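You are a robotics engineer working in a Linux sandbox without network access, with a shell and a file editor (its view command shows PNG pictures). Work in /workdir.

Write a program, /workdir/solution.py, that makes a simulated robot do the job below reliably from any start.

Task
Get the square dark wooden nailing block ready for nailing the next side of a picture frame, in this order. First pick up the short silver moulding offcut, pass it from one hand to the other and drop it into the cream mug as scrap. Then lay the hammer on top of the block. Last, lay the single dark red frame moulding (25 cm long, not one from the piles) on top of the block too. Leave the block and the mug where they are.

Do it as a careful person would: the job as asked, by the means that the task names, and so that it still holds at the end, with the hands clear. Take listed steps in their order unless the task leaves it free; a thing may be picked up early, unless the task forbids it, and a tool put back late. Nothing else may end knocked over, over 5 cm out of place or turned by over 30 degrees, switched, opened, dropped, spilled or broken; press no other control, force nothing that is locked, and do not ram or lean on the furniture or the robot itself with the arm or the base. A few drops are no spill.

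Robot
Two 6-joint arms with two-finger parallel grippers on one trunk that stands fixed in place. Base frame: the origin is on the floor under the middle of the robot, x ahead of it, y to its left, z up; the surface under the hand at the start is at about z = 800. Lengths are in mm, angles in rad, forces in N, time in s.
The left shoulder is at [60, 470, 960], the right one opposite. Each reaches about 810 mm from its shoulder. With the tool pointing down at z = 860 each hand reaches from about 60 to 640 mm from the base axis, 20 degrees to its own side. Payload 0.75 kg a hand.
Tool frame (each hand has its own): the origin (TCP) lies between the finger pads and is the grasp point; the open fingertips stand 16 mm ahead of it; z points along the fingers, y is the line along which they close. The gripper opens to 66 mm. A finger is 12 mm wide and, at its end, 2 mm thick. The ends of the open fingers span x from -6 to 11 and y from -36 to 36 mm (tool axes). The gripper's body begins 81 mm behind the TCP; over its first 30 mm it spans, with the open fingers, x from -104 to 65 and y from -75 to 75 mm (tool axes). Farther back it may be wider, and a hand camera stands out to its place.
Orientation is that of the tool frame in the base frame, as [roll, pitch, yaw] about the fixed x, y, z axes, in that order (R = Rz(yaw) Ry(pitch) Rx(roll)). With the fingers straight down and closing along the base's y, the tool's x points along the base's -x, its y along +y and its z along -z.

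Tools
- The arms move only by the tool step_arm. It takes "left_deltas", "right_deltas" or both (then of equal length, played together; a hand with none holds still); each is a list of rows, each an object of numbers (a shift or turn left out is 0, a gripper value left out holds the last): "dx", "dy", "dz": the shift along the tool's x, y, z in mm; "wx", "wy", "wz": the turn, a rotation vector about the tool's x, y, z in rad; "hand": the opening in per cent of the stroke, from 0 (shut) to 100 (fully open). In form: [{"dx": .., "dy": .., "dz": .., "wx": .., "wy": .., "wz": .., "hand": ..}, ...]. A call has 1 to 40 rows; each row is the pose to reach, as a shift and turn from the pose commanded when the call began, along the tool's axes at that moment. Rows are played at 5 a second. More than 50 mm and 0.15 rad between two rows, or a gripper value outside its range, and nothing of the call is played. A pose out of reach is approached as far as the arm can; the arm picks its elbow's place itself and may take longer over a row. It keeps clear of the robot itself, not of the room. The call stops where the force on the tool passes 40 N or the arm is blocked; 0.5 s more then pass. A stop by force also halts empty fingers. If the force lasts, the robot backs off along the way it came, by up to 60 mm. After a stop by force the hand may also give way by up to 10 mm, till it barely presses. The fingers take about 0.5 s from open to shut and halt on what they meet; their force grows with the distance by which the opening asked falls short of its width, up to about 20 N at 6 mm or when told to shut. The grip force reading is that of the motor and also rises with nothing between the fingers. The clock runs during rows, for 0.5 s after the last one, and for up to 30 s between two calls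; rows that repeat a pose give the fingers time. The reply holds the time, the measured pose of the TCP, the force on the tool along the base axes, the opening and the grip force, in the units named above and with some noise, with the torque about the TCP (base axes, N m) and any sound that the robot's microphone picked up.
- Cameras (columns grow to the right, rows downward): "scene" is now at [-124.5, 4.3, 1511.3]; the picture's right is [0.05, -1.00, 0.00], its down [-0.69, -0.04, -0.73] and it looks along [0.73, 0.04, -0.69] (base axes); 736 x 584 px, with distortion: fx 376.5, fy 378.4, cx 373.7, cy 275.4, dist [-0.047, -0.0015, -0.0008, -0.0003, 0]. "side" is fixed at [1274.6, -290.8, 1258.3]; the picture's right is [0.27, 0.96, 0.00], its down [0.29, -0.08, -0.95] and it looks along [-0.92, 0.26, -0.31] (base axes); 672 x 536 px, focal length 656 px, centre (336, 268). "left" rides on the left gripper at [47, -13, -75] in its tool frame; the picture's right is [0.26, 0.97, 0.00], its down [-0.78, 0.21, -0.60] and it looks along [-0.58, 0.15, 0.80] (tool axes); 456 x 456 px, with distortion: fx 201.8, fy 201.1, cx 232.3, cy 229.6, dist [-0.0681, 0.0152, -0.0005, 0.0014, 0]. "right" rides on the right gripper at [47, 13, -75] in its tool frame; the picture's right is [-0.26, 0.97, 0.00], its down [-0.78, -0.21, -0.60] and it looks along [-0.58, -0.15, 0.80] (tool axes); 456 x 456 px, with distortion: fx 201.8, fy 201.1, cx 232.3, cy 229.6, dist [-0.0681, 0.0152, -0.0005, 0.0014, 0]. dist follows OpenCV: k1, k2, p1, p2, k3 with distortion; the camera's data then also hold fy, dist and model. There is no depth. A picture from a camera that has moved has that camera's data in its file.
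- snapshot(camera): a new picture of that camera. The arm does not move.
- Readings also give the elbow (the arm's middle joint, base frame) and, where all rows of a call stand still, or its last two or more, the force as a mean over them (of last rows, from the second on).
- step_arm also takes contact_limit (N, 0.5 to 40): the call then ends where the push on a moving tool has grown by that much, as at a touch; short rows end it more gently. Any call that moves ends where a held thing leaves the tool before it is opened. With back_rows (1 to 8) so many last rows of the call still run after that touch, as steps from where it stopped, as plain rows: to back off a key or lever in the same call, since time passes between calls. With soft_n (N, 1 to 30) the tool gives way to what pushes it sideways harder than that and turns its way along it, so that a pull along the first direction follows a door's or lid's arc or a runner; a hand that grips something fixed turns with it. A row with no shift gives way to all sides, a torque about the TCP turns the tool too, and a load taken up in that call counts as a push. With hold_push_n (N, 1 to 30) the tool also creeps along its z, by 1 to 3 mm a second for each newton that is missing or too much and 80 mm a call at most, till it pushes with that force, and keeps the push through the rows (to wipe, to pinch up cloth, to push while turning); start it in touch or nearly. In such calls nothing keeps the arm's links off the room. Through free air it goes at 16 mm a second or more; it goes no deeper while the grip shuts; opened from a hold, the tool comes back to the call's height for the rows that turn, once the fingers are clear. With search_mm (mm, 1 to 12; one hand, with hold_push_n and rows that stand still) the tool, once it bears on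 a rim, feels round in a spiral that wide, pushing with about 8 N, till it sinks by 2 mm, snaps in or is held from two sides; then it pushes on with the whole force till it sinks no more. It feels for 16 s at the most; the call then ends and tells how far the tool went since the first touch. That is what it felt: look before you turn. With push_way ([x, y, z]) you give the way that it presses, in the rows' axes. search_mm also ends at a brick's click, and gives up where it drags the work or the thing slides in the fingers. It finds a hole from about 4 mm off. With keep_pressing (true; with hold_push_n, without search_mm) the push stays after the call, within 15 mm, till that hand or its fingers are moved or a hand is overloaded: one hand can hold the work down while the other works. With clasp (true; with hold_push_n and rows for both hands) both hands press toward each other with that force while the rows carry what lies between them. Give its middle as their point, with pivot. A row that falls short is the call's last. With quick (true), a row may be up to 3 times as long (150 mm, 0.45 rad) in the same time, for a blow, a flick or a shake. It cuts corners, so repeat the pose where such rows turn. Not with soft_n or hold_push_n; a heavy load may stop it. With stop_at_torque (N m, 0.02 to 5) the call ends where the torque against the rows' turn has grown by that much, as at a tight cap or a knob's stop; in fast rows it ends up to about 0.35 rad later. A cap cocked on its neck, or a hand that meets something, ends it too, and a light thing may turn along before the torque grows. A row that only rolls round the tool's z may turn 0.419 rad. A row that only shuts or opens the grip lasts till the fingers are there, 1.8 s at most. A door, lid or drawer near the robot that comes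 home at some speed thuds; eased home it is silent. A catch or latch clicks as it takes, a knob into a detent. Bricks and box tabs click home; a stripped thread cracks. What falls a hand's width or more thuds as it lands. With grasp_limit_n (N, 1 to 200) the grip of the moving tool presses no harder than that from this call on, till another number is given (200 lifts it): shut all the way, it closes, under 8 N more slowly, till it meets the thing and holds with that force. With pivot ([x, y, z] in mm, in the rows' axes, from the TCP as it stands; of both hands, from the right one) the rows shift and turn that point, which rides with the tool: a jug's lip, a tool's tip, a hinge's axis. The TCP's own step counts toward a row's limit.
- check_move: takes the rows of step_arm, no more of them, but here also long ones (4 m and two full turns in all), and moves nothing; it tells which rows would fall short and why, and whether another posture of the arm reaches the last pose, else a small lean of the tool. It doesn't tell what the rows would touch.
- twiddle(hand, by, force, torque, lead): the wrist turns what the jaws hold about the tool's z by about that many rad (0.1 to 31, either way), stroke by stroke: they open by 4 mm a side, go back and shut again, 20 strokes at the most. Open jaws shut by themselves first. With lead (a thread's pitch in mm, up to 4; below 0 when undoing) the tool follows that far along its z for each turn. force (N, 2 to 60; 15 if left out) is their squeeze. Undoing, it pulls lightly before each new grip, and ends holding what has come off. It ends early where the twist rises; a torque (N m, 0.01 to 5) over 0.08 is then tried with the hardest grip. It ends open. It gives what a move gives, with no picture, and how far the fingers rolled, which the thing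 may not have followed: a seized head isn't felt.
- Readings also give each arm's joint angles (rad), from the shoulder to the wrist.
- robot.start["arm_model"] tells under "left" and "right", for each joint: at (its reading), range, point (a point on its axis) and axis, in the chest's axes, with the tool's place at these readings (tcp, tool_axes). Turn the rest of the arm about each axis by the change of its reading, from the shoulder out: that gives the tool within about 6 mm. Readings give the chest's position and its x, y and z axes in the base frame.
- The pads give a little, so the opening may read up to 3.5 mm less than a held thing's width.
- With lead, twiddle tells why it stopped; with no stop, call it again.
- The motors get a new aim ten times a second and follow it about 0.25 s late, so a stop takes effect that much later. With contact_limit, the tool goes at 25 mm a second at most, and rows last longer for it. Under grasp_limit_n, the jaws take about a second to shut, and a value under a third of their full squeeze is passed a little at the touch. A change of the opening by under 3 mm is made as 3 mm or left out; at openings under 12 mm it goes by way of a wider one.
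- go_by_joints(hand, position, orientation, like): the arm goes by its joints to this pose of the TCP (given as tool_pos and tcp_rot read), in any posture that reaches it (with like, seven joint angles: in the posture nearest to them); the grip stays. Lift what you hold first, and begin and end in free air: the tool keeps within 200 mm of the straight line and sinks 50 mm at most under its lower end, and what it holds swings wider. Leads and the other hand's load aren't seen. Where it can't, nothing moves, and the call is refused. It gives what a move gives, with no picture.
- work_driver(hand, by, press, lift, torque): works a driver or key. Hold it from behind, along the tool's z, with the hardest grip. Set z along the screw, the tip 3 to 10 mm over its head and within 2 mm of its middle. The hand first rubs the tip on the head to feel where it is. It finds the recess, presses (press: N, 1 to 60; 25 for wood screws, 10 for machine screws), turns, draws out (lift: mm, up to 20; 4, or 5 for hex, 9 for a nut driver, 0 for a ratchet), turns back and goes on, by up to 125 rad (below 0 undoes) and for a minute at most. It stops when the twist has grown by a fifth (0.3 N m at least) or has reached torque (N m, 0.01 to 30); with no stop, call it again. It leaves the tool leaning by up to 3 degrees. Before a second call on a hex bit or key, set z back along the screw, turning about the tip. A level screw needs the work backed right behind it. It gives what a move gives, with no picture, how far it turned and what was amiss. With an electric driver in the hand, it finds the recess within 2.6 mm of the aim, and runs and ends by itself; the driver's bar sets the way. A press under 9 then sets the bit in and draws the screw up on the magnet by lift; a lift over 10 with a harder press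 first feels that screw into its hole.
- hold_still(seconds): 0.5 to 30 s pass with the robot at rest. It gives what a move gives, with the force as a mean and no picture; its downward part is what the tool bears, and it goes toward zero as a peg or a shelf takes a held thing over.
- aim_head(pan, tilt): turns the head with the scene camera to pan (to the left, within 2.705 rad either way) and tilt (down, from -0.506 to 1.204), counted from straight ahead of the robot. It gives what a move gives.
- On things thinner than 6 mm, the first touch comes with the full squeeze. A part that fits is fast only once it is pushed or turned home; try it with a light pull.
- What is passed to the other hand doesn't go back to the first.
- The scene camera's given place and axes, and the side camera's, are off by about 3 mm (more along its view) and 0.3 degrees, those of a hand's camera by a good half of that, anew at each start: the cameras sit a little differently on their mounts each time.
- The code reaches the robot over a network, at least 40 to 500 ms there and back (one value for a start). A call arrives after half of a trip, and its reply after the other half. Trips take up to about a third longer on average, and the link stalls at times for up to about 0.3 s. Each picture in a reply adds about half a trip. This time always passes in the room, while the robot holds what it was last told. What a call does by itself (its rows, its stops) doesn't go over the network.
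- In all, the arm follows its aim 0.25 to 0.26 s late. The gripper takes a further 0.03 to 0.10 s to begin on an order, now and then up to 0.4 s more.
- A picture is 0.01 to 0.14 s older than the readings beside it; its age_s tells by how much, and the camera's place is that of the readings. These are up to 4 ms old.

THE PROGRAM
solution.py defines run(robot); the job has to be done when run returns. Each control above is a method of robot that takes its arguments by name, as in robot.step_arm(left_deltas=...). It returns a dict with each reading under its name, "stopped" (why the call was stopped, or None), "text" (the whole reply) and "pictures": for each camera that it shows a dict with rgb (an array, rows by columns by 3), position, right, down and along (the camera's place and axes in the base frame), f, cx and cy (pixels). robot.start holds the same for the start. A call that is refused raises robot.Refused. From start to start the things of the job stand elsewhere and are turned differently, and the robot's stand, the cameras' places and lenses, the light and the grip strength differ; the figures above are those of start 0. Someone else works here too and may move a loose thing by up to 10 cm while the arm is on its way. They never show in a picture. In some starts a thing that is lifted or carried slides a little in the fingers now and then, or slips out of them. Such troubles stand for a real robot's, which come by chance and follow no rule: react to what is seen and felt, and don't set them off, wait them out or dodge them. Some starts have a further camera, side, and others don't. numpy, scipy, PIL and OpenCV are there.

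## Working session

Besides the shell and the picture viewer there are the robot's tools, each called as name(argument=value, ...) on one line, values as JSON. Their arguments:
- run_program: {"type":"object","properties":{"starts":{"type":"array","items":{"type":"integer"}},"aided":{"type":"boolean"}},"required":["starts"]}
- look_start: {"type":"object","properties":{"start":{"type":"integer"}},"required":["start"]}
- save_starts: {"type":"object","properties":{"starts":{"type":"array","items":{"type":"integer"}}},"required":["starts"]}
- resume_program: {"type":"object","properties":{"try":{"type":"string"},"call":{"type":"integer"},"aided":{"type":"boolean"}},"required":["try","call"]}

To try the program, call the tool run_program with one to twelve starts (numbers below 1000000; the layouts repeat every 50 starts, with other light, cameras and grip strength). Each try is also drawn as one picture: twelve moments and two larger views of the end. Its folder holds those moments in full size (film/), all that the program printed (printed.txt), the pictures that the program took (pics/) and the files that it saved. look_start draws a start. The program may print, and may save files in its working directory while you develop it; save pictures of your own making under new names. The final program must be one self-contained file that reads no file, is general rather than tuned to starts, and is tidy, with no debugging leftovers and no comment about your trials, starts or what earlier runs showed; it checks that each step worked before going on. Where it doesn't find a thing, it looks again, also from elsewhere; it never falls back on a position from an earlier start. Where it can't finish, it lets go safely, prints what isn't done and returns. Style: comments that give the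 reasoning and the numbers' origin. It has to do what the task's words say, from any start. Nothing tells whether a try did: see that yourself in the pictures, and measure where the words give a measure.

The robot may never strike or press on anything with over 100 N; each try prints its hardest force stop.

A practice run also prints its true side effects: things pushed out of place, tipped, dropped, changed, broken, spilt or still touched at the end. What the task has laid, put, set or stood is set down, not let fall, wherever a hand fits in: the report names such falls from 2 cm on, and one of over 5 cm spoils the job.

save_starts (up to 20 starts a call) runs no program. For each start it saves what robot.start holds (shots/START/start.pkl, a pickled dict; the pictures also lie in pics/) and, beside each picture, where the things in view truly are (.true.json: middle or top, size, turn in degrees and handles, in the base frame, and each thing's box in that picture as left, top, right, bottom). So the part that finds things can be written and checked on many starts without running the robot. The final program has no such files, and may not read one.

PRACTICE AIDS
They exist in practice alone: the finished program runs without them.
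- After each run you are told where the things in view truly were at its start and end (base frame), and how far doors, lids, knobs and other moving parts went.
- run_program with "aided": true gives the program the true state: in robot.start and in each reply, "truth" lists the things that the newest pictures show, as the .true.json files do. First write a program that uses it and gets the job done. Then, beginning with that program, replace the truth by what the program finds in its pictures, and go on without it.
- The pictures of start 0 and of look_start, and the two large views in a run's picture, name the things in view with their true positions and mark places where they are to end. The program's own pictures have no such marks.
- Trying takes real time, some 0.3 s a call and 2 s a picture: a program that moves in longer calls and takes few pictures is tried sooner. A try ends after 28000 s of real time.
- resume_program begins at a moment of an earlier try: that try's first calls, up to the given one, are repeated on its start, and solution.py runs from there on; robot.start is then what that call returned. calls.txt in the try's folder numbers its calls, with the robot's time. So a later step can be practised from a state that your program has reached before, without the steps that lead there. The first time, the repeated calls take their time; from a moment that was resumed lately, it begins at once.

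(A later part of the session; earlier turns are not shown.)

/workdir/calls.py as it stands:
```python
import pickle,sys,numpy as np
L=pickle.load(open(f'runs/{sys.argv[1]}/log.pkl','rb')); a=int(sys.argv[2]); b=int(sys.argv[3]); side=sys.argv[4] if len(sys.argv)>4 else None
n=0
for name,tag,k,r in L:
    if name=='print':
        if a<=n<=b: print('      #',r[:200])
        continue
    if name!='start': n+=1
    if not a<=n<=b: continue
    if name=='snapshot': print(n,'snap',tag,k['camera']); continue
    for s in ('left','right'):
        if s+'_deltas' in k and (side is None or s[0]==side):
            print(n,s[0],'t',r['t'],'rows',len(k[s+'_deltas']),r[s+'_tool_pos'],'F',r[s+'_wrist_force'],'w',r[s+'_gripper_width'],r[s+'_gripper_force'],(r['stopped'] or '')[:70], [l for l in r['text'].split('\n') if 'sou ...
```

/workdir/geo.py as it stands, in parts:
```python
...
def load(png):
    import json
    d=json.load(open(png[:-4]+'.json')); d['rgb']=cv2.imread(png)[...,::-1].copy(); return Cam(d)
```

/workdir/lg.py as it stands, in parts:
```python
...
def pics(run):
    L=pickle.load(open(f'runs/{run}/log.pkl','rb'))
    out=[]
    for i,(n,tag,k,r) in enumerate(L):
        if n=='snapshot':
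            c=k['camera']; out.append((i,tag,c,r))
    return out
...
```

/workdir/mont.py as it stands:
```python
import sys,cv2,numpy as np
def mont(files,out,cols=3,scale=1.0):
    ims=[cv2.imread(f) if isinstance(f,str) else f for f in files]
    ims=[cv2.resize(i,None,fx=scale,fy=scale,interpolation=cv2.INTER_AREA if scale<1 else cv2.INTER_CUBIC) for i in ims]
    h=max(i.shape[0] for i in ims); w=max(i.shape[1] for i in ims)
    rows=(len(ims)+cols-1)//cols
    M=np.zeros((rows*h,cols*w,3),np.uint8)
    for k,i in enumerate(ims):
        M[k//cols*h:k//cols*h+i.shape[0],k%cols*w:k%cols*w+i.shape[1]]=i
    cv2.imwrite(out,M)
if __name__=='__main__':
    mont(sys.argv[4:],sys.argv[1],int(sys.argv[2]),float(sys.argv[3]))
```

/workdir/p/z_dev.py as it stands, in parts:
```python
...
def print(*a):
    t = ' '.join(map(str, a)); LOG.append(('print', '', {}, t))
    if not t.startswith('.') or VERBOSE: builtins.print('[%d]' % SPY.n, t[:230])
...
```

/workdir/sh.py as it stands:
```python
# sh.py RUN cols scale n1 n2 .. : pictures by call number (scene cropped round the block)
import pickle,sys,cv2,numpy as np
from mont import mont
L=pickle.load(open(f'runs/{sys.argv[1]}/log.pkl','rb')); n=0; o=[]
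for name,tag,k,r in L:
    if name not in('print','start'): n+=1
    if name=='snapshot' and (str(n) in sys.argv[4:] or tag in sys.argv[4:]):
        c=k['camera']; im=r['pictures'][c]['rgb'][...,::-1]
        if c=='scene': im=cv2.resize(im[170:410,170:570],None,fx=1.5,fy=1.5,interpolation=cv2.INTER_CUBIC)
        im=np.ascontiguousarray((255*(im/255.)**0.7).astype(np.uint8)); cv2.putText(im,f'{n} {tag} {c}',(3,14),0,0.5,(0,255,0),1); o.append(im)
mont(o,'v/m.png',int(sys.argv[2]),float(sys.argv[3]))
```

run_program(starts=[0,3,8,11,15,17,4,37], aided=true)

```text
start 0: the program ran to its end; ended at 186 s after 108 calls; force stops 0; side effects: none; picture: runs/008_start0/film.png
truly, at the start (base frame, mm): silver moulding offcut middle [326.0, 430.0, 809.0], turned -165.0 degrees; mug middle [402.0, -352.0, 847.0], turned -95.0 degrees; hammer middle [498.0, -95.0, 810.0], turned -12.0 degrees; nailing block top [522.0, 100.0, 830.0], turned -91.0 degrees; twenty-five centimetre red frame moulding middle [544.0, 271.0, 809.0], turned -12.0 degrees; nailing block middle [530.0, 100.0, 818.0], turned -90.0 degrees
truly, at the end (base frame, mm): silver moulding offcut middle [395.0, -339.0, 838.0], turned 33.0 degrees; mug middle [402.0, -352.0, 847.0], turned -95.0 degrees; hammer middle [533.0, 79.0, 844.0], turned 14.0 degrees; nailing block top [522.0, 100.0, 830.0], turned -91.0 degrees; twenty-five centimetre red frame moulding middle [482.0, 155.0, 839.0], turned 4.0 degrees; drill speed switch middle [423.0, -487.0, 826.0], slid to 0.0 (shut 0.0, open 10.0); charcoal picture frame middle [294.0, -574.0, 827.0], turned -92.0 degrees; cordless drill middle [423.0, -560.0, 825.0], turned -3.0 degrees; black picture frame middle [292.0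, -572.0, 809.0], turned -90.0 degrees; drill trigger middle [448.0, -558.0, 825.0], slid to -0.0 (shut 0.0, open 8.0); drill clutch ring middle [487.0, -518.0, 825.0], turned to -0.0 degrees (shut 0.0, open 288.0); rear battery catch middle [385.0, -649.0, 826.0], turned to -0.0 degrees (shut 0.0, open 10.0); drill battery middle [414.0, -649.0, 825.0], turned -3.0 degrees; drill chuck middle [520.0, -520.0, 824.0], turned to -0.0 degrees (shut 0.0, open 360.0); bronze water bottle middle [555.0, -742.0, 919.0], turned -90.0 degrees; black spacer strip middle [566.0, -621.0, 803.0], turned -161.0 degrees
truly, parts that move: drill speed switch slides from 0 (shut) to 10 (open) mm: 0 at the start, 0 to 0 on the way, 0 at the end; drill trigger slides from 0 (shut) to 8 (open) mm: -0 at the start, -0 to -0 on the way, -0 at the end; drill clutch ring turns from 0 (shut) to 288 (open) degrees: -0 at the start, -0 to -0 on the way, -0 at the end; rear battery catch turns from 0 (shut) to 10 (open) degrees: -0 at the start, -0 to -0 on the way, -0 at the end; drill chuck turns from 0 (shut) to 360 (open) degrees: -0 at the start, -0 to -0 on the way, -0 at the end; red mini drawer slides from 0 (shut) to 88 (open) mm: 0 at the start, 0 to 0 on the way, 0 at the end; blue mini drawer slides from 0 (shut) to 88 (open) mm: -0 at the start, -0 to -0 on the way, -0 at the end; green mini drawer slides from 0 (shut) to 88 (open) mm: -0 at the start, -0 to -0 on the way, -0 at the end
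[108] Done.
[108] t 186.1 cpu 21

start 3: the program ran to its end; ended at 314 s after 143 calls; force stops 1, the hardest at 40 N; side effects: none; picture: runs/008_start3/film.png
truly, at the start (base frame, mm): silver moulding offcut middle [390.0, 416.0, 809.0], turned 159.0 degrees; mug middle [352.0, -217.0, 847.0], turned -159.0 degrees; hammer middle [653.0, -238.0, 810.0], turned -78.0 degrees; nailing block top [522.0, 50.0, 830.0], turned -91.0 degrees; twenty-five centimetre red frame moulding middle [397.0, 239.0, 809.0], turned 13.0 degrees; nailing block middle [530.0, 50.0, 818.0], turned -90.0 degrees
truly, at the end (base frame, mm): silver moulding offcut middle [366.0, -220.0, 837.0], turned 78.0 degrees; mug middle [352.0, -217.0, 847.0], turned -159.0 degrees; hammer middle [521.0, 15.0, 841.0], turned -3.0 degrees; nailing block top [522.0, 50.0, 830.0], turned -91.0 degrees; twenty-five centimetre red frame moulding middle [397.0, 239.0, 809.0], turned 13.0 degrees; drill speed switch middle [428.0, -540.0, 826.0], slid to 0.0 (shut 0.0, open 10.0); charcoal picture frame middle [294.0, -624.0, 827.0], turned -92.0 degrees; cordless drill middle [428.0, -612.0, 825.0], turned -4.0 degrees; black picture frame middle [292.0, -622.0, 809.0], turned -90.0 degrees; drill trigger middle [453.0, -611.0, 825.0], slid to -0.0 (shut 0.0, open 8.0); drill clutch ring middle [492.0, -571.0, 825.0], turned to 0.0 degrees (shut 0.0, open 288.0); drill chuck middle [525.0, -574.0, 824.0], turned to -0.0 degrees (shut 0.0, open 360.0); rear battery catch middle [389.0, -701.0, 826.0], turned to -0.0 degrees (shut 0.0, open 10.0); drill battery middle [417.0, -701.0, 825.0], turned -4.0 degrees; black spacer strip middle [566.0, -670.0, 803.0],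 turned -161.0 degrees; black spacer strip middle [582.0, -655.0, 803.0], turned -161.0 degrees
truly, parts that move: drill speed switch slides from 0 (shut) to 10 (open) mm: 0 at the start, 0 to 0 on the way, 0 at the end; drill trigger slides from 0 (shut) to 8 (open) mm: -0 at the start, -0 to -0 on the way, -0 at the end; drill clutch ring turns from 0 (shut) to 288 (open) degrees: -0 at the start, -0 to -0 on the way, 0 at the end; drill chuck turns from 0 (shut) to 360 (open) degrees: -0 at the start, -0 to -0 on the way, -0 at the end; rear battery catch turns from 0 (shut) to 10 (open) degrees: -0 at the start, -0 to -0 on the way, -0 at the end; blue mini drawer slides from 0 (shut) to 88 (open) mm: -0 at the start, -0 to -0 on the way, -0 at the end; red mini drawer slides from 0 (shut) to 88 (open) mm: 0 at the start, 0 to 0 on the way, 0 at the end; front clamp screw turns from 0 (shut) to 1440 (open) degrees: 0 at the start, 0 to 0 on the way, 0 at the end
[69] Setback: the hammer slipped in the right hand.
[113] Setback: the hammer is not where it was seen.
[125] Setback: the hammer is not where it was seen.
[130] Setback: the hammer is not where it was seen.
[138] !! pick ['stops so far: 1, the hardest at 40 N', 'stopped in row 5 (right hand): the force on the tool passed its limit at 40 N (the readings are from after the']
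[138] Setback: stopped in row 5 (right hand): the force on the tool passed its limit at 40 N (the readings are from after the stop); the commanded pose is now the measured one.
[143] Not done: the hammer onto the block; the moulding onto the block; the last check of the hammer.
[143] t 313.7 cpu 61

start 8: the program ran to its end; ended at 260 s after 153 calls; force stops 0; side effects: none; picture: runs/008_start8/film.png
truly, at the start (base frame, mm): silver moulding offcut middle [423.0, 401.0, 809.0], turned 53.0 degrees; mug middle [273.0, -244.0, 847.0], turned -40.0 degrees; hammer middle [704.0, -155.0, 810.0], turned -8.0 degrees; nailing block top [522.0, 50.0, 830.0], turned -91.0 degrees; twenty-five centimetre red frame moulding middle [557.0, 289.0, 809.0], turned 68.0 degrees; nailing block middle [530.0, 50.0, 818.0], turned -90.0 degrees
truly, at the end (base frame, mm): silver moulding offcut middle [265.0, -224.0, 837.0], turned 51.0 degrees; mug middle [273.0, -244.0, 847.0], turned -40.0 degrees; hammer middle [778.0, -139.0, 811.0], turned -16.0 degrees; nailing block top [522.0, 50.0, 830.0], turned -91.0 degrees; twenty-five centimetre red frame moulding middle [557.0, 289.0, 809.0], turned 68.0 degrees; drill speed switch middle [423.0, -537.0, 826.0], slid to 0.0 (shut 0.0, open 10.0); cordless drill middle [423.0, -610.0, 825.0], turned -3.0 degrees; charcoal picture frame middle [294.0, -624.0, 827.0], turned -92.0 degrees; drill trigger middle [448.0, -607.0, 825.0], slid to -0.0 (shut 0.0, open 8.0); black picture frame middle [292.0, -622.0, 809.0], turned -90.0 degrees; drill clutch ring middle [487.0, -568.0, 825.0], turned to -0.0 degrees (shut 0.0, open 288.0); drill chuck middle [520.0, -570.0, 824.0], turned to -0.0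 degrees (shut 0.0, open 360.0); rear battery catch middle [386.0, -699.0, 826.0], turned to -0.0 degrees (shut 0.0, open 10.0); drill battery middle [414.0, -699.0, 825.0], turned -3.0 degrees; black spacer strip middle [566.0, -670.0, 803.0], turned -161.0 degrees; black spacer strip middle [582.0, -655.0, 803.0], turned -161.0 degrees
truly, parts that move: drill speed switch slides from 0 (shut) to 10 (open) mm: 0 at the start, 0 to 0 on the way, 0 at the end; drill trigger slides from 0 (shut) to 8 (open) mm: -0 at the start, -0 to -0 on the way, -0 at the end; drill clutch ring turns from 0 (shut) to 288 (open) degrees: -0 at the start, -0 to -0 on the way, -0 at the end; drill chuck turns from 0 (shut) to 360 (open) degrees: -0 at the start, -0 to -0 on the way, -0 at the end; rear battery catch turns from 0 (shut) to 10 (open) degrees: -0 at the start, -0 to -0 on the way, -0 at the end; blue mini drawer slides from 0 (shut) to 88 (open) mm: -0 at the start, -0 to -0 on the way, -0 at the end; red mini drawer slides from 0 (shut) to 88 (open) mm: 0 at the start, 0 to 0 on the way, 0 at the end; green mini drawer slides from 0 (shut) to 88 (open) mm: -0 at the start, -0 to -0 on the way, -0 at the end
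[60] Setback: the hammer is not where it was seen.
[76] Setback: the fingers did not close on the hammer as planned.
[95] Setback: the fingers did not close on the hammer as planned.
[112] Setback: the fingers did not close on the hammer as planned.
[131] Setback: the fingers did not close on the hammer as planned.
[147] Setback: the fingers did not close on the hammer as planned.
[153] Not done: the hammer onto the block; the moulding onto the block; the last check of the hammer.
[153] t 260.1 cpu 27

start 11: the program ran to its end; ended at 216 s after 132 calls; force stops 0; side effects: none; picture: runs/008_start11/film.png
truly, at the start (base frame, mm): silver moulding offcut middle [292.0, 354.0, 809.0], turned 27.0 degrees; mug middle [303.0, -405.0, 847.0], turned 136.0 degrees; hammer middle [581.0, -275.0, 810.0], turned -31.0 degrees; nailing block top [522.0, 0.0, 830.0], turned -91.0 degrees; twenty-five centimetre red frame moulding middle [553.0, 292.0, 809.0], turned 141.0 degrees; nailing block middle [530.0, 0.0, 818.0], turned -90.0 degrees
truly, at the end (base frame, mm): silver moulding offcut middle [325.0, -422.0, 837.0], turned -29.0 degrees; mug middle [303.0, -406.0, 847.0], turned 136.0 degrees; hammer middle [529.0, -40.0, 844.0], turned 6.0 degrees; nailing block top [522.0, 0.0, 830.0], turned -91.0 degrees; twenty-five centimetre red frame moulding middle [485.0, 54.0, 839.0], turned 166.0 degrees; drill speed switch middle [423.0, -587.0, 826.0], slid to 0.0 (shut 0.0, open 10.0); cordless drill middle [423.0, -660.0, 825.0], turned -3.0 degrees; charcoal picture frame middle [294.0, -674.0, 827.0], turned -92.0 degrees; drill clutch ring middle [487.0, -618.0, 825.0], turned to -0.0 degrees (shut 0.0, open 288.0); drill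 trigger middle [448.0, -657.0, 825.0], slid to -0.0 (shut 0.0, open 8.0); black picture frame middle [292.0, -672.0, 809.0], turned -90.0 degrees; drill chuck middle [520.0, -620.0, 824.0], turned to -0.0 degrees (shut 0.0, open 360.0); rear battery catch middle [386.0, -749.0, 826.0], turned to -0.0 degrees (shut 0.0, open 10.0); drill battery middle [414.0, -749.0, 825.0], turned -3.0 degrees; front clamp screw middle [508.0, 710.0, 823.0], turned to 0.0 degrees (shut 0.0, open 1440.0); front clamp jaw middle [560.0, 710.0, 821.0], slid to 0.0 (shut 0.0, open 12.0)
truly, parts that move: drill speed switch slides from 0 (shut) to 10 (open) mm: 0 at the start, 0 to 0 on the way, 0 at the end; drill clutch ring turns from 0 (shut) to 288 (open) degrees: -0 at the start, -0 to -0 on the way, -0 at the end; drill trigger slides from 0 (shut) to 8 (open) mm: -0 at the start, -0 to -0 on the way, -0 at the end; drill chuck turns from 0 (shut) to 360 (open) degrees: -0 at the start, -0 to -0 on the way, -0 at the end; rear battery catch turns from 0 (shut) to 10 (open) degrees: -0 at the start, -0 to -0 on the way, -0 at the end; front clamp screw turns from 0 (shut) to 1440 (open) degrees: 0 at the start, 0 to 0 on the way, 0 at the end; red mini drawer slides from 0 (shut) to 88 (open) mm: 0 at the start, 0 to 0 on the way, 0 at the end; front clamp jaw slides from 0 (shut) to 12 (open) mm: 0 at the start, 0 to 0 on the way, 0 at the end
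[69] !! pick ['stopped in row 7 (right hand): the held thing left the tool; the commanded pose is now the measured one']
[69] Setback: the hammer slipped in the right hand.
[132] Done.
[132] t 216.3 cpu 27

start 15: the program ran to its end; ended at 497 s after 244 calls; force stops 0; side effects: none; picture: runs/008_start15/film.png
truly, at the start (base frame, mm): silver moulding offcut middle [276.0, 420.0, 809.0], turned -159.0 degrees; mug middle [314.0, -361.0, 847.0], turned -73.0 degrees; hammer middle [653.0, -170.0, 810.0], turned -84.0 degrees; nailing block top [522.0, 100.0, 830.0], turned -91.0 degrees; twenty-five centimetre red frame moulding middle [393.0, 372.0, 809.0], turned -77.0 degrees; nailing block middle [530.0, 100.0, 818.0], turned -90.0 degrees
truly, at the end (base frame, mm): silver moulding offcut middle [299.0, -344.0, 838.0], turned 0.0 degrees; mug middle [314.0, -361.0, 847.0], turned -73.0 degrees; hammer middle [475.0, 40.0, 840.0], turned -157.0 degrees; nailing block top [522.0, 105.0, 830.0], turned -90.0 degrees; twenty-five centimetre red frame moulding middle [495.0, 157.0, 839.0], turned 19.0 degrees; drill speed switch middle [423.0, -487.0, 826.0], slid to 0.0 (shut 0.0, open 10.0); charcoal picture frame middle [294.0, -574.0, 827.0], turned -92.0 degrees; cordless drill middle [423.0, -560.0, 825.0], turned -3.0 degrees; black picture frame middle [292.0, -572.0, 809.0], turned -90.0 degrees; drill trigger middle [448.0, -558.0, 825.0], slid to -0.0 (shut 0.0, open 8.0); drill clutch ring middle [487.0, -518.0, 825.0], turned to -0.0 degrees (shut 0.0, open 288.0); rear battery catch middle [385.0, -649.0, 826.0], turned to -0.0 degrees (shut 0.0, open 10.0); drill chuck middle [520.0, -520.0, 824.0], turned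 to -0.0 degrees (shut 0.0, open 360.0); drill battery middle [414.0, -649.0, 825.0], turned -3.0 degrees; black spacer strip middle [566.0, -621.0, 803.0], turned -161.0 degrees; bronze water bottle middle [555.0, -742.0, 919.0], turned -90.0 degrees
truly, parts that move: drill speed switch slides from 0 (shut) to 10 (open) mm: 0 at the start, 0 to 0 on the way, 0 at the end; drill trigger slides from 0 (shut) to 8 (open) mm: -0 at the start, -0 to -0 on the way, -0 at the end; drill clutch ring turns from 0 (shut) to 288 (open) degrees: -0 at the start, -0 to -0 on the way, -0 at the end; rear battery catch turns from 0 (shut) to 10 (open) degrees: -0 at the start, -0 to -0 on the way, -0 at the end; drill chuck turns from 0 (shut) to 360 (open) degrees: -0 at the start, -0 to -0 on the way, -0 at the end; red mini drawer slides from 0 (shut) to 88 (open) mm: 0 at the start, 0 to 0 on the way, 0 at the end; green mini drawer slides from 0 (shut) to 88 (open) mm: -0 at the start, -0 to -0 on the way, -0 at the end
[65] !! pick ['stopped in row 5 (right hand): the held thing left the tool; the commanded pose is now the measured one']
[65] Setback: the hammer slipped in the right hand.
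[84] Setback: the fingers did not close on the hammer as planned.
[169] Setback: the hammer is not where it was seen.
[183] Setback: the hammer is not where it was seen.
[195] Setback: the hammer is not where it was seen.
[208] Setback: the hammer is not where it was seen.
[222] Setback: the hammer is not where it was seen.
[234] Setback: the hammer is not where it was seen.
[244] Not done: the last check of the hammer.
[244] t 497.0 cpu 120

start 17: the program ran to its end; ended at 293 s after 149 calls; force stops 2, the hardest at 40 N; side effects: none; picture: runs/008_start17/film.png
truly, at the start (base frame, mm): silver moulding offcut middle [431.0, 476.0, 809.0], turned 103.0 degrees; mug middle [325.0, -361.0, 847.0], turned -136.0 degrees; hammer middle [385.0, -82.0, 810.0], turned 178.0 degrees; nailing block top [522.0, 100.0, 830.0], turned -91.0 degrees; twenty-five centimetre red frame moulding middle [590.0, 368.0, 809.0], turned -82.0 degrees; nailing block middle [530.0, 100.0, 818.0], turned -90.0 degrees
truly, at the end (base frame, mm): silver moulding offcut middle [328.0, -352.0, 837.0], turned 20.0 degrees; mug middle [325.0, -361.0, 847.0], turned -136.0 degrees; hammer middle [500.0, 71.0, 841.0], turned 166.0 degrees; nailing block top [522.0, 100.0, 830.0], turned -91.0 degrees; twenty-five centimetre red frame moulding middle [590.0, 368.0, 809.0], turned -82.0 degrees; drill speed switch middle [423.0, -487.0, 826.0], slid to 0.0 (shut 0.0, open 10.0); charcoal picture frame middle [294.0, -574.0, 827.0], turned -92.0 degrees; cordless drill middle [423.0, -560.0, 825.0], turned -3.0 degrees; black picture frame middle [292.0, -572.0, 809.0], turned -90.0 degrees; drill trigger middle [448.0, -557.0, 825.0], slid to -0.0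 (shut 0.0, open 8.0); drill clutch ring middle [487.0, -518.0, 825.0], turned to -0.0 degrees (shut 0.0, open 288.0); rear battery catch middle [386.0, -649.0, 826.0], turned to -0.0 degrees (shut 0.0, open 10.0); drill chuck middle [520.0, -520.0, 824.0], turned to -0.0 degrees (shut 0.0, open 360.0); drill battery middle [414.0, -649.0, 825.0], turned -3.0 degrees; black spacer strip middle [566.0, -620.0, 803.0], turned -161.0 degrees; bronze water bottle middle [555.0, -742.0, 919.0], turned -90.0 degrees
truly, parts that move: drill speed switch slides from 0 (shut) to 10 (open) mm: 0 at the start, 0 to 0 on the way, 0 at the end; drill trigger slides from 0 (shut) to 8 (open) mm: -0 at the start, -0 to -0 on the way, -0 at the end; drill clutch ring turns from 0 (shut) to 288 (open) degrees: -0 at the start, -0 to -0 on the way, -0 at the end; rear battery catch turns from 0 (shut) to 10 (open) degrees: -0 at the start, -0 to -0 on the way, -0 at the end; drill chuck turns from 0 (shut) to 360 (open) degrees: -0 at the start, -0 to -0 on the way, -0 at the end; blue mini drawer slides from 0 (shut) to 88 (open) mm: -0 at the start, -0 to -0 on the way, -0 at the end; red mini drawer slides from 0 (shut) to 88 (open) mm: 0 at the start, 0 to 0 on the way, 0 at the end; green mini drawer slides from 0 (shut) to 88 (open) mm: -0 at the start, -0 to -0 on the way, -0 at the end
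[67] !! pick ['stops so far: 1, the hardest at 40 N', 'stopped in row 3 (left hand): the force on the tool passed its limit at 40 N (the readings are from after the ']
[67] Setback: stopped in row 3 (left hand): the force on the tool passed its limit at 40 N (the readings are from after the stop); the commanded pose is now the measured one.
[87] !! pick ['stops so far: 2, the hardest at 40 N', 'stopped in row 9 (left hand): the force on the tool passed its limit at 40 N (the readings are from after the ']
[87] Setback: stopped in row 9 (left hand): the force on the tool passed its limit at 40 N (the readings are from after the stop); the commanded pose is now the measured one.
[126] Setback: the hammer has been moved.
[136] Setback: the hammer is not where it was seen.
[141] Setback: the hammer is not where it was seen.
[149] Not done: the hammer onto the block; the moulding onto the block; the last check of the hammer.
[149] t 292.5 cpu 48

start 4: the program ran to its end; ended at 205 s after 124 calls; force stops 0; side effects: none; picture: runs/008_start4/film.png
truly, at the start (base frame, mm): silver moulding offcut middle [303.0, 203.0, 809.0], turned 117.0 degrees; mug middle [398.0, -233.0, 847.0], turned 89.0 degrees; hammer middle [549.0, -354.0, 810.0], turned -93.0 degrees; nailing block top [522.0, 0.0, 830.0], turned -91.0 degrees; twenty-five centimetre red frame moulding middle [490.0, 273.0, 809.0], turned -48.0 degrees; nailing block middle [530.0, 0.0, 818.0], turned -90.0 degrees
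truly, at the end (base frame, mm): silver moulding offcut middle [390.0, -257.0, 838.0], turned 34.0 degrees; mug middle [398.0, -233.0, 847.0], turned 89.0 degrees; hammer middle [506.0, -64.0, 840.0], turned -171.0 degrees; nailing block top [522.0, 0.0, 830.0], turned -91.0 degrees; twenty-five centimetre red frame moulding middle [480.0, 47.0, 839.0], turned 3.0 degrees; drill speed switch middle [423.0, -587.0, 826.0], slid to 0.0 (shut 0.0, open 10.0); cordless drill middle [423.0, -660.0, 825.0], turned -3.0 degrees; charcoal picture frame middle [294.0, -674.0, 827.0], turned -92.0 degrees; drill clutch ring middle [487.0, -618.0, 825.0], turned to -0.0 degrees (shut 0.0, open 288.0); drill trigger middle [448.0, -658.0, 825.0], slid to -0.0 (shut 0.0, open 8.0); black picture frame middle [292.0, -672.0, 809.0], turned -90.0 degrees; drill chuck middle [520.0, -620.0, 824.0], turned to -0.0 degrees (shut 0.0, open 360.0); rear battery catch middle [385.0, -749.0, 826.0], turned to -0.0 degrees (shut 0.0, open 10.0); drill battery middle [414.0, -749.0, 825.0], turned -3.0 degrees; front clamp screw middle [508.0, 710.0, 823.0], turned to 0.0 degrees (shut 0.0, open 1440.0); front clamp jaw middle [560.0, 710.0, 821.0], slid to 0.0 (shut 0.0, open 12.0)
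truly, parts that move: drill speed switch slides from 0 (shut) to 10 (open) mm: 0 at the start, 0 to 0 on the way, 0 at the end; drill clutch ring turns from 0 (shut) to 288 (open) degrees: -0 at the start, -0 to -0 on the way, -0 at the end; drill trigger slides from 0 (shut) to 8 (open) mm: -0 at the start, -0 to -0 on the way, -0 at the end; drill chuck turns from 0 (shut) to 360 (open) degrees: -0 at the start, -0 to -0 on the way, -0 at the end; rear battery catch turns from 0 (shut) to 10 (open) degrees: -0 at the start, -0 to -0 on the way, -0 at the end; front clamp screw turns from 0 (shut) to 1440 (open) degrees: 0 at the start, 0 to 0 on the way, 0 at the end; front clamp jaw slides from 0 (shut) to 12 (open) mm: 0 at the start, 0 to 0 on the way, 0 at the end; red mini drawer slides from 0 (shut) to 88 (open) mm: 0 at the start, 0 to 0 on the way, 0 at the end
[63] Setback: the hammer has been moved.
[124] Done.
[124] t 204.8 cpu 20

start 37: the program ran to its end; ended at 225 s after 118 calls; force stops 0; side effects: none; picture: runs/008_start37/film.png
truly, at the start (base frame, mm): silver moulding offcut middle [373.0, 480.0, 809.0], turned 126.0 degrees; mug middle [433.0, -196.0, 847.0], turned 175.0 degrees; hammer middle [686.0, -232.0, 810.0], turned -29.0 degrees; nailing block top [522.0, 100.0, 830.0], turned -91.0 degrees; twenty-five centimetre red frame moulding middle [593.0, 311.0, 809.0], turned 177.0 degrees; nailing block middle [530.0, 100.0, 818.0], turned -90.0 degrees
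truly, at the end (base frame, mm): silver moulding offcut middle [444.0, -204.0, 837.0], turned 37.0 degrees; mug middle [433.0, -196.0, 847.0], turned 175.0 degrees; hammer middle [525.0, 78.0, 844.0], turned 15.0 degrees; nailing block top [522.0, 101.0, 830.0], turned -91.0 degrees; twenty-five centimetre red frame moulding middle [481.0, 147.0, 839.0], turned -177.0 degrees; drill speed switch middle [423.0, -487.0, 826.0], slid to 0.0 (shut 0.0, open 10.0); charcoal picture frame middle [294.0, -574.0, 827.0], turned -92.0 degrees; cordless drill middle [423.0, -560.0, 825.0], turned -3.0 degrees; black picture frame middle [292.0, -572.0, 809.0], turned -90.0 degrees; drill trigger middle [448.0, -557.0, 825.0], slid to -0.0 (shut 0.0, open 8.0); drill clutch ring middle [487.0, -518.0, 825.0], turned to -0.0 degrees (shut 0.0, open 288.0); rear battery catch middle [386.0, -649.0, 826.0], turned to -0.0 degrees (shut 0.0, open 10.0); drill battery middle [414.0, -649.0, 825.0], turned -3.0 degrees; drill chuck middle [520.0, -520.0, 824.0], turned to -0.0 degrees (shut 0.0, open 360.0); bronze water bottle middle [555.0, -742.0, 919.0], turned -90.0 degrees; black spacer strip middle [566.0, -620.0, 803.0], turned -161.0 degrees
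truly, parts that move: drill speed switch slides from 0 (shut) to 10 (open) mm: 0 at the start, 0 to 0 on the way, 0 at the end; drill trigger slides from 0 (shut) to 8 (open) mm: -0 at the start, -0 to -0 on the way, -0 at the end; drill clutch ring turns from 0 (shut) to 288 (open) degrees: -0 at the start, -0 to -0 on the way, -0 at the end; rear battery catch turns from 0 (shut) to 10 (open) degrees: -0 at the start, -0 to -0 on the way, -0 at the end; drill chuck turns from 0 (shut) to 360 (open) degrees: -0 at the start, -0 to -0 on the way, -0 at the end; front clamp screw turns from 0 (shut) to 1440 (open) degrees: 0 at the start, 0 to 0 on the way, 0 at the end; blue mini drawer slides from 0 (shut) to 88 (open) mm: -0 at the start, -0 to -0 on the way, -0 at the end; green mini drawer slides from 0 (shut) to 88 (open) mm: -0 at the start, -0 to -0 on the way, -0 at the end
[118] Done.
[118] t 224.9 cpu 24
```

```bash
cd /workdir && cat > pr.py <<'E'
import pickle,sys,re
# pr.py RUN [from [to]]
run=sys.argv[1]; a=int(sys.argv[2]) if len(sys.argv)>2 else 0; b=int(sys.argv[3]) if len(sys.argv)>3 else 9999
n=0; print('==',run)
for name,tag,k,r in pickle.load(open(f'runs/{run}/log.pkl','rb')):
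    if name=='print':
        if r.startswith('.survey') and n>5: r=re.sub(r'(blo|mug)\([^)]*\) ','',r)
        if a<=n<=b: print(n,r[:170])
    elif name!='start': n+=1
E
python pr.py 008_start3 48; python pr.py 008_start8 48 100
```

```text
== 008_start3
50 .survey ham(0 4 0 y-1 r0|t0) red(8 3 0 y-0 r0|t0) q1.00/s1.0 q1.00/s1.0 q1.00/s1.0 q1.00/s1.0 q1.00/s1.0 q1.00/s1.0 q1.00/s1.0 q1.00/s1.0 q1.00/s1.0 q0.96/s1.0 q0.96/s1.0
52 .look ham(-5 -2 0 y-0 r0|t0) q0.95/s0.9
54 .look ham(1 -2 0 y-1 r0|t0) q0.89/s0.9
56 .look ham(4 -1 0 y-2 r0|t0) q0.88/s1.0
63 .lifted right w1 p0 r24 ham(2 -6 3 y-2 r0|t1) w 15.5
65 .carried ham(0 -5 9 y-3 r-1|t5) w 15.5
69 Setback: the hammer slipped in the right hand.
74 .survey ham(21 -0 -4 y-1 r-0|t2) red(8 3 0 y-0 r0|t0) q0.99/s1.0 q0.99/s1.0 q0.99/s1.0 q1.00/s1.0 q1.00/s1.0 q1.00/s1.0 q1.00/s1.0 q1.00/s1.0 q1.00/s1.0 q0.86/s0.9 q0.86/
76 .look ham(6 8 -4 y-1 r-0|t2) q0.73/s0.8
78 .look ham(10 5 -4 y-1 r-0|t2) q0.78/s1.0
83 .look ham(12 3 -4 y-0 r-0|t2) q0.66/s1.0
91 .lifted left w1 p25 r0 ham(11 0 -5 y-2 r-0|t7) w 17.3
93 .carried ham(12 1 -5 y-2 r-0|t7) w 17.3
103 .survey red(8 3 0 y-0 r0|t0) q1.00/s1.0 q1.00/s1.0 q1.00/s1.0 q1.00/s1.0 q1.00/s1.0 q1.00/s1.0 q1.00/s1.0 q1.00/s1.0 q1.00/s1.0 q0.67/s0.8 q0.75/s1.0 mug True
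111 .look ham(-223 -383 -30 y92 r0|t0) q0.65/s0.6
113 .look_at_stick setback ['q0.49/s0.7']
113 .pick setback ['q0.49/s0.7']
113 Setback: the hammer is not where it was seen.
117 .survey red(7 4 0 y-0 r0|t0) q1.00/s1.0 q1.00/s1.0 q1.00/s1.0 q1.00/s1.0 q1.00/s1.0 q1.00/s1.0 q1.00/s1.0 q1.00/s1.0 q1.00/s1.0 q0.74/s1.0 q0.74/s1.0 mug True
125 .look_at_stick setback ['q0.57/s0.7']
125 .pick setback ['q0.57/s0.7']
125 Setback: the hammer is not where it was seen.
128 .survey ham(-185 -549 -30 y-1 r0|t0) red(8 4 0 y-0 r0|t0) q1.00/s1.0 q1.00/s1.0 q1.00/s1.0 q1.00/s1.0 q1.00/s1.0 q1.00/s1.0 q1.00/s1.0 q1.00/s1.0 q1.00/s1.0 q0.79/s1.0 q0
130 .look_at_stick setback ['q0.56/s1.0']
130 .pick setback ['q0.56/s1.0']
130 Setback: the hammer is not where it was seen.
133 .survey ham(-12 -579 -30 y-87 r0|t0) red(8 4 0 y-0 r0|t0) q1.00/s1.0 q1.00/s1.0 q1.00/s1.0 q1.00/s1.0 q1.00/s1.0 q1.00/s1.0 q1.00/s1.0 q1.00/s1.0 q1.00/s1.0 q0.82/s1.0 q0
135 .look ham(-57 -566 -30 y-89 r0|t0) q0.67/s1.0
137 .look ham(-61 -571 -30 y-92 r0|t0) q0.62/s1.0
138 !! pick ['stops so far: 1, the hardest at 40 N', 'stopped in row 5 (right hand): the force on the tool passed its limit at 40 N (the readings are from after the']
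138 .pick setback ['q0.62/s1.0']
138 Setback: stopped in row 5 (right hand): the force on the tool passed its limit at 40 N (the readings are from after the stop); the commanded pose is now the measured one.
142 .survey ham(-2 -801 -30 y92 r0|t0) red(7 4 0 y-0 r0|t0) q1.00/s1.0 q1.00/s1.0 q1.00/s1.0 q1.00/s1.0 q1.00/s1.0 q1.00/s1.0 q1.00/s1.0 q1.00/s1.0 q1.00/s1.0 q0.79/s1.0 q0.7
143 Not done: the hammer onto the block; the moulding onto the block; the last check of the hammer.
143 t 313.7 cpu 61
== 008_start8
56 .survey ham(-9 2 0 y-0 r0|t0) red(-5 6 0 y0 r0|t0) q1.00/s1.0 q1.00/s1.0 q1.00/s1.0 q1.00/s1.0 q1.00/s1.0 q1.00/s1.0 q1.00/s1.0 q1.00/s1.0 q1.00/s1.0 q1.00/s1.0 q1.00/s1.
58 .look ham(-6 5 0 y1 r0|t0) q0.96/s0.7
60 .look_at_stick setback ['q0.56/s0.9']
60 .pick setback ['q0.56/s0.9']
60 Setback: the hammer is not where it was seen.
64 .survey ham(-9 -1 -0 y0 r0|t0) red(-7 7 0 y0 r0|t0) q1.00/s1.0 q1.00/s1.0 q1.00/s1.0 q1.00/s1.0 q1.00/s1.0 q1.00/s1.0 q1.00/s1.0 q1.00/s1.0 q1.00/s1.0 q1.00/s1.0 q1.00/s1
66 .look ham(-3 2 -0 y1 r0|t0) q0.93/s0.7
68 .look ham(-1 -2 -0 y0 r0|t0) q0.96/s1.0
71 .look ham(-1 -4 -0 y0 r0|t0) q0.93/s1.0
76 .pick setback ['q0.93/s1.0']
76 Setback: the fingers did not close on the hammer as planned.
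81 .survey ham(-10 -1 -0 y0 r0|t0) red(-5 6 0 y0 r0|t0) q1.00/s1.0 q1.00/s1.0 q1.00/s1.0 q1.00/s1.0 q1.00/s1.0 q1.00/s1.0 q1.00/s1.0 q1.00/s1.0 q1.00/s1.0 q1.00/s1.0 q1.00/s
83 .look ham(-3 1 -0 y1 r0|t0) q0.95/s0.8
85 .look ham(-1 -2 -0 y1 r0|t0) q0.95/s0.9
90 .look ham(-1 -4 -0 y-0 r0|t0) q0.94/s1.0
95 .pick setback ['q0.94/s1.0']
95 Setback: the fingers did not close on the hammer as planned.
100 .survey ham(-10 -0 -0 y0 r0|t0) red(-7 7 0 y0 r0|t0) q1.00/s1.0 q1.00/s1.0 q1.00/s1.0 q1.00/s1.0 q1.00/s1.0 q1.00/s1.0 q1.00/s1.0 q1.00/s1.0 q1.00/s1.0 q1.00/s1.0 q1.00/s
```

```bash
cd /workdir && python pr.py 008_start15 48 200; python pr.py 008_start17 48
```

```text
== 008_start15
50 .survey ham(-2 3 0 y0 r0|t0) red(0 6 0 y-0 r0|t0) q0.88/s1.0 q0.90/s1.0 q1.00/s1.0 q1.00/s1.0 q1.00/s1.0 q1.00/s1.0 q1.00/s1.0 q1.00/s1.0 q0.94/s1.0 q0.94/s1.0 q0.94/s1.0
52 .look ham(14 3 0 y6 r0|t0) q0.88/s0.3
54 .look ham(7 -2 0 y4 r0|t0) q0.85/s0.4
59 .look ham(13 -7 0 y6 r0|t0) q0.73/s0.4
65 !! pick ['stopped in row 5 (right hand): the held thing left the tool; the commanded pose is now the measured one']
65 .pick setback ['q0.73/s0.4']
65 Setback: the hammer slipped in the right hand.
70 .survey ham(-2 2 -0 y0 r0|t0) red(-0 6 0 y-0 r0|t0) q0.89/s1.0 q0.89/s1.0 q1.00/s1.0 q1.00/s1.0 q1.00/s1.0 q1.00/s1.0 q1.00/s1.0 q1.00/s1.0 q0.94/s1.0 q0.94/s1.0 q0.94/s1
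72 .look ham(11 1 -0 y4 r0|t0) q0.90/s0.3
74 .look ham(5 -2 -0 y4 r0|t0) q0.94/s0.4
79 .look ham(10 -7 -0 y6 r0|t0) q0.74/s0.4
84 .pick setback ['q0.74/s0.4']
84 Setback: the fingers did not close on the hammer as planned.
89 .survey ham(-2 3 -0 y0 r0|t0) red(0 6 0 y0 r0|t0) q0.89/s1.0 q0.90/s1.0 q1.00/s1.0 q1.00/s1.0 q1.00/s1.0 q1.00/s1.0 q1.00/s1.0 q1.00/s1.0 q0.94/s1.0 q0.94/s1.0 q0.94/s1.0
91 .look ham(11 1 -0 y4 r0|t0) q0.91/s0.3
93 .look ham(7 -2 -0 y3 r0|t0) q0.93/s0.4
97 .look ham(12 -7 -0 y6 r0|t0) q0.71/s0.4
107 .lifted right w-1 p40 r-24 ham(15 -9 -17 y10 r0|t15) w 17.5
109 .carried ham(17 -6 -10 y1 r-24|t32) w 17.5
121 .survey red(0 6 0 y0 r0|t0) q0.93/s1.0 q0.93/s1.0 q0.93/s1.0 q1.00/s1.0 q1.00/s1.0 q1.00/s1.0 q1.00/s1.0 q1.00/s1.0 q1.00/s1.0 q0.59/s0.8 q0.70/s1.0 mug True
135 .look red(-1 10 0 y-4 r0|t0) q0.98/s0.9
137 .look red(-1 6 0 y-4 r0|t0) q1.00/s0.8
139 .look red(4 3 0 y-5 r0|t0) q0.97/s0.7
141 .look red(6 3 0 y-5 r0|t0) q0.97/s0.7
146 .lifted left w1 p0 r0 red(2 1 1 y-4 r0|t1) w 28.9
148 .carried red(-1 -5 1 y-3 r-1|t3) w 28.9
159 .survey red(41 4 0 y0 r0|t0) q0.90/s1.0 q0.90/s1.0 q1.00/s1.0 q1.00/s1.0 q1.00/s1.0 q0.94/s0.7 q0.94/s0.7 q0.94/s0.7 q0.65/s0.8 q0.72/s1.0 mug True
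167 .look ham(131 -536 -30 y63 r0|t0) q0.61/s0.7
169 .look_at_stick setback ['q0.44/s0.7']
169 .pick setback ['q0.44/s0.7']
169 Setback: the hammer is not where it was seen.
173 .survey red(24 4 0 y0 r0|t0) q0.90/s1.0 q0.90/s1.0 q1.00/s1.0 q1.00/s1.0 q1.00/s1.0 q0.98/s0.7 q0.98/s0.7 q0.98/s0.7 q0.71/s1.0 q0.71/s1.0 mug True
181 .look ham(127 -544 -30 y63 r0|t0) q0.63/s0.7
183 .look_at_stick setback ['q0.46/s0.7']
183 .pick setback ['q0.46/s0.7']
183 Setback: the hammer is not where it was seen.
187 .survey red(44 4 0 y0 r0|t0) q0.90/s1.0 q0.90/s1.0 q1.00/s1.0 q1.00/s1.0 q1.00/s1.0 q0.95/s0.7 q0.95/s0.7 q0.95/s0.7 q0.71/s1.0 q0.71/s1.0 mug True
195 .look_at_stick setback ['q0.38/s0.5']
195 .pick setback ['q0.38/s0.5']
195 Setback: the hammer is not where it was seen.
198 .survey red(44 4 0 y0 r0|t0) q0.89/s1.0 q0.90/s1.0 q1.00/s1.0 q1.00/s1.0 q1.00/s1.0 q0.94/s0.7 q0.94/s0.7 q0.94/s0.7 q0.72/s1.0 q0.72/s1.0 mug True
== 008_start17
53 .survey ham(1 4 0 y-1 r0|t0) red(2 1 0 y0 r0|t0) q0.88/s1.0 q0.89/s1.0 q1.00/s1.0 q1.00/s1.0 q1.00/s1.0 q1.00/s1.0 q1.00/s1.0 q1.00/s1.0 q0.99/s1.0 q0.99/s1.0 q0.99/s1.0 
55 .look ham(-8 -0 0 y-0 r0|t0) q0.94/s0.5
57 .look ham(-4 3 0 y-0 r0|t0) q0.90/s0.5
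62 .look ham(8 4 0 y0 r0|t0) q0.71/s0.4
67 !! pick ['stops so far: 1, the hardest at 40 N', 'stopped in row 3 (left hand): the force on the tool passed its limit at 40 N (the readings are from after the ']
67 .pick setback ['q0.71/s0.4']
67 Setback: stopped in row 3 (left hand): the force on the tool passed its limit at 40 N (the readings are from after the stop); the commanded pose is now the measured one.
73 .survey ham(0 3 -0 y-0 r0|t0) red(2 1 0 y-0 r0|t0) q0.88/s1.0 q0.89/s1.0 q1.00/s1.0 q1.00/s1.0 q1.00/s1.0 q1.00/s1.0 q1.00/s1.0 q1.00/s1.0 q0.99/s1.0 q0.99/s1.0 q0.99/s1.
75 .look ham(-11 0 -0 y0 r0|t0) q0.92/s0.4
77 .look ham(-5 4 -0 y0 r0|t0) q0.84/s0.5
82 .look ham(-4 5 -0 y0 r0|t0) q0.78/s0.4
87 !! pick ['stops so far: 2, the hardest at 40 N', 'stopped in row 9 (left hand): the force on the tool passed its limit at 40 N (the readings are from after the ']
87 .pick setback ['q0.78/s0.4']
87 Setback: stopped in row 9 (left hand): the force on the tool passed its limit at 40 N (the readings are from after the stop); the commanded pose is now the measured one.
93 .survey ham(1 3 -0 y0 r0|t0) red(2 1 0 y-0 r0|t0) q0.88/s1.0 q0.88/s1.0 q1.00/s1.0 q1.00/s1.0 q1.00/s1.0 q1.00/s1.0 q1.00/s1.0 q1.00/s1.0 q0.99/s1.0 q0.99/s1.0 q0.99/s1.0
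95 .look ham(-10 -1 -0 y1 r0|t0) q0.91/s0.5
97 .look ham(-4 2 -0 y0 r0|t0) q0.90/s0.5
102 .look ham(-2 3 -0 y-0 r0|t0) q0.82/s0.4
109 .lifted left w-1 p35 r-12 ham(-3 1 3 y-0 r-0|t1) w 16.9
111 .carried ham(-0 4 0 y-2 r1|t5) w 16.9
122 .survey ham(286 406 -30 y-77 r0|t0) red(2 1 0 y-0 r0|t0) q0.93/s1.0 q0.93/s1.0 q1.00/s1.0 q1.00/s1.0 q1.00/s1.0 q1.00/s1.0 q1.00/s1.0 q1.00/s1.0 q0.80/s0.7 q0.75/s1.0 mug
124 .look ham(271 393 -30 y-74 r0|t0) q0.62/s0.5
126 .look ham(272 429 -30 y-73 r0|t0) q0.63/s0.3
126 .pick setback ['q0.63/s0.3']
126 Setback: the hammer has been moved.
130 .survey red(2 1 0 y-0 r0|t0) q0.93/s1.0 q0.93/s1.0 q1.00/s1.0 q1.00/s1.0 q1.00/s1.0 q1.00/s1.0 q1.00/s1.0 q1.00/s1.0 q0.72/s1.0 q0.74/s1.0 mug True
136 .look_at_stick setback ['q0.42/s0.6']
136 .pick setback ['q0.42/s0.6']
136 Setback: the hammer is not where it was seen.
139 .survey ham(282 405 -30 y-76 r0|t0) red(2 1 0 y-0 r0|t0) q0.92/s1.0 q0.92/s1.0 q1.00/s1.0 q1.00/s1.0 q1.00/s1.0 q1.00/s1.0 q1.00/s1.0 q1.00/s1.0 q0.51/s0.4 q0.76/s1.0 mug
141 .look_at_stick setback ['q0.58/s0.4']
141 .pick setback ['q0.58/s0.4']
141 Setback: the hammer is not where it was seen.
144 .survey red(2 1 0 y-0 r0|t0) q0.92/s1.0 q0.92/s1.0 q1.00/s1.0 q1.00/s1.0 q1.00/s1.0 q1.00/s1.0 q1.00/s1.0 q1.00/s1.0 q0.73/s1.0 q0.73/s1.0 mug True
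149 Not done: the hammer onto the block; the moulding onto the block; the last check of the hammer.
149 t 292.5 cpu 48
```

```bash
cd /workdir && python calls.py 008_start3 57 72 r | cut -c1-150; python calls.py 008_start17 56 68 l | cut -c1-150;  python calls.py 008_start17 82 88 l | cut -c1-150; python calls.py 008_start15 53 66 r | cut -c1-150; python sh.py 008_start17 4 0.8 53 57 62 82 102 109 111 122; cp v/m.png v/m17.png;  python sh.py 008_start15 4 0.8 50 54 59 79 97 107 109 121; cp v/m.png v/m15.png
```

```text
57 r t 111.2 rows 2 [633.7, -173.6, 831.8] F [4.9, 3.4, 5.7] w 45.9 0.1  []
58 r t 113.0 rows 4 [633.4, -173.4, 825.0] F [-11.5, -5.8, 1.2] w 46.1 1.5 stopped in row 4 (right hand): the force on the tool changed by as muc []
59 r t 114.4 rows 2 [633.2, -173.7, 825.3] F [-17.7, -11.1, -0.1] w 16.0 33.5  []
60 r t 117.1 rows 9 [630.0, -175.5, 874.9] F [-1.2, -1.1, -10.8] w 15.5 33.4  []
61 r t 118.5 rows 3 [632.6, -172.2, 910.9] F [30.7, 17.7, -1.2] w 15.5 33.4  []
62 r t 119.7 rows 2 [632.2, -172.8, 906.4] F [25.9, 16.2, -2.1] w 15.5 32.4  []
63 snap inhand right
      # .lifted right w1 p0 r24 ham(2 -6 3 y-2 r0|t1) w 15.5
64 r t 125.4 rows 22 [422.1, -8.2, 901.2] F [19.0, 18.3, -3.6] w 15.5 33.1  []
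65 snap inhand right
      # .carried ham(0 -5 9 y-3 r-1|t5) w 15.5
66 snap lay_on_block scene
67 r t 127.8 rows 2 [415.8, -3.6, 903.5] F [16.4, 17.5, -5.0] w 15.5 32.7  []
68 r t 130.4 rows 9 [460.9, 0.9, 887.5] F [-21.7, -20.3, -4.1] w 15.5 33.1  []
69 r t 132.7 rows 10 [461.7, 0.7, 868.6] F [-15.1, -13.5, -3.3] w 0.0 23.7 stopped in row 6 (right hand): the force on the tool changed by as muc []
      # Setback: the hammer slipped in the right hand.
70 r t 134.1 rows 2 [462.3, 1.6, 874.1] F [-18.5, -16.7, -1.9] w 17.9 0.0  []
71 r t 136.5 rows 8 [459.2, -1.3, 941.4] F [-0.5, 0.0, -8.6] w 17.9 0.1  []
72 r t 141.8 rows 22 [327.4, -473.1, 1081.5] F [10.7, 1.1, 2.3] w 65.6 0.1  []
56 l t 100.5 rows 7 [454.0, -81.3, 890.6] F [-3.3, 4.8, 4.4] w 45.8 0.2  []
57 snap look_at_stick left
      # .look ham(-4 3 0 y-0 r0|t0) q0.90/s0.5
58 l t 102.3 rows 5 [455.5, -82.9, 847.7] F [0.6, -3.9, 4.2] w 45.8 0.1  []
59 l t 103.3 rows 2 [452.8, -81.2, 842.8] F [5.1, -6.4, 3.5] w 45.8 0.2  []
60 l t 104.5 rows 2 [451.1, -80.8, 840.0] F [-9.7, 19.5, 0.0] w 45.8 0.0  []
61 l t 105.5 rows 2 [451.9, -82.1, 843.7] F [1.2, -0.6, 0.4] w 45.8 0.0  []
62 snap look_at_stick left
      # .look ham(8 4 0 y0 r0|t0) q0.71/s0.4
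63 l t 106.7 rows 2 [441.7, -83.0, 827.9] F [9.7, -17.0, -0.2] w 45.8 0.1  []
64 l t 108.2 rows 4 [441.3, -86.7, 828.5] F [3.8, -5.5, 4.8] w 45.8 0.2  []
65 l t 109.4 rows 2 [441.4, -86.6, 827.9] F [-7.0, 14.4, 3.6] w 17.2 33.4  []
66 l t 111.9 rows 9 [437.8, -82.9, 870.1] F [16.6, -34.2, -6.0] w 17.2 33.1  []
67 l t 113.0 rows 3 [438.9, -84.7, 888.9] F [-1.9, 4.1, 1.6] w 17.2 32.9 stopped in row 3 (left hand): the force on the tool passed its limit a []
      # !! pick ['stops so far: 1, the hardest at 40 N', 'stopped in row 3 (left hand): the force on the tool passed its limit at 40 N (the readings a
      # .pick setback ['q0.71/s0.4']
      # Setback: stopped in row 3 (left hand): the force on the tool passed its limit at 40 N (the readings are from after the stop); the commanded po
68 l t 117.3 rows 19 [441.0, -88.4, 827.4] F [5.9, -9.4, -0.6] w 17.2 33.2 stopped in row 15 (left hand): the force on the tool changed by as muc []
82 snap look_at_stick left
      # .look ham(-4 5 -0 y0 r0|t0) q0.78/s0.4
83 l t 144.6 rows 2 [450.6, -92.5, 838.6] F [-2.5, 4.6, 4.5] w 46.0 0.1  []
84 l t 145.6 rows 2 [448.7, -92.2, 828.5] F [-0.3, 2.0, 4.4] w 46.0 0.0  []
85 l t 146.8 rows 4 [448.5, -92.8, 827.0] F [3.3, -7.8, -0.2] w 46.2 0.6 stopped in row 3 (left hand): the force on the tool changed by as much []
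86 l t 148.1 rows 2 [448.1, -93.1, 826.4] F [8.9, -21.4, 2.4] w 16.9 32.4  []
87 l t 150.5 rows 9 [440.6, -78.8, 839.7] F [-0.7, 2.7, 0.6] w 16.9 33.1 stopped in row 9 (left hand): the force on the tool passed its limit a []
      # !! pick ['stops so far: 2, the hardest at 40 N', 'stopped in row 9 (left hand): the force on the tool passed its limit at 40 N (the readings a
      # .pick setback ['q0.78/s0.4']
      # Setback: stopped in row 9 (left hand): the force on the tool passed its limit at 40 N (the readings are from after the stop); the commanded po
88 l t 152.9 rows 9 [443.3, -83.4, 826.3] F [4.8, -10.3, -0.3] w 16.9 33.1 stopped in row 7 (left hand): the force on the tool changed by as much []
53 r t 98.2 rows 9 [640.3, -120.2, 889.9] F [-14.2, -4.6, 4.8] w 46.0 0.0  []
54 snap look_at_stick right
      # .look ham(7 -2 0 y4 r0|t0) q0.85/s0.4
55 r t 100.1 rows 5 [643.5, -119.9, 852.8] F [5.1, 0.7, 5.1] w 46.0 0.1  []
56 r t 101.1 rows 2 [638.7, -116.5, 845.7] F [-27.8, -11.6, 2.8] w 46.0 0.1  []
57 r t 102.1 rows 2 [639.2, -117.3, 845.7] F [-24.4, -10.7, 1.2] w 46.0 0.1  []
58 r t 103.1 rows 2 [640.0, -117.2, 846.2] F [15.4, 5.4, 0.1] w 46.0 0.0  []
59 snap look_at_stick right
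      # .look ham(13 -7 0 y6 r0|t0) q0.73/s0.4
60 r t 104.3 rows 2 [637.9, -120.3, 842.9] F [7.2, 4.5, 2.3] w 46.0 0.0  []
61 r t 105.3 rows 2 [635.8, -122.5, 837.8] F [3.6, 2.9, 4.0] w 46.0 0.1  []
62 r t 106.3 rows 2 [634.3, -124.6, 828.7] F [-23.7, -8.4, 3.4] w 46.0 0.1  []
63 r t 107.5 rows 4 [634.4, -125.0, 823.1] F [18.4, 6.3, -3.5] w 46.0 0.1 stopped in row 3 (right hand): the force on the tool changed by as muc []
64 r t 108.7 rows 2 [634.0, -125.0, 823.0] F [6.6, 2.7, 0.6] w 16.3 23.8  []
65 r t 110.6 rows 9 [630.6, -126.2, 843.6] F [-6.5, -1.5, 0.8] w 0.0 13.8 stopped in row 5 (right hand): the held thing left the tool; the comma []
      # !! pick ['stopped in row 5 (right hand): the held thing left the tool; the commanded pose is now the measured one']
      # .pick setback ['q0.73/s0.4']
      # Setback: the hammer slipped in the right hand.
66 r t 111.8 rows 2 [630.6, -126.2, 843.7] F [-5.6, -1.1, 0.6] w 17.9 0.1  []
```

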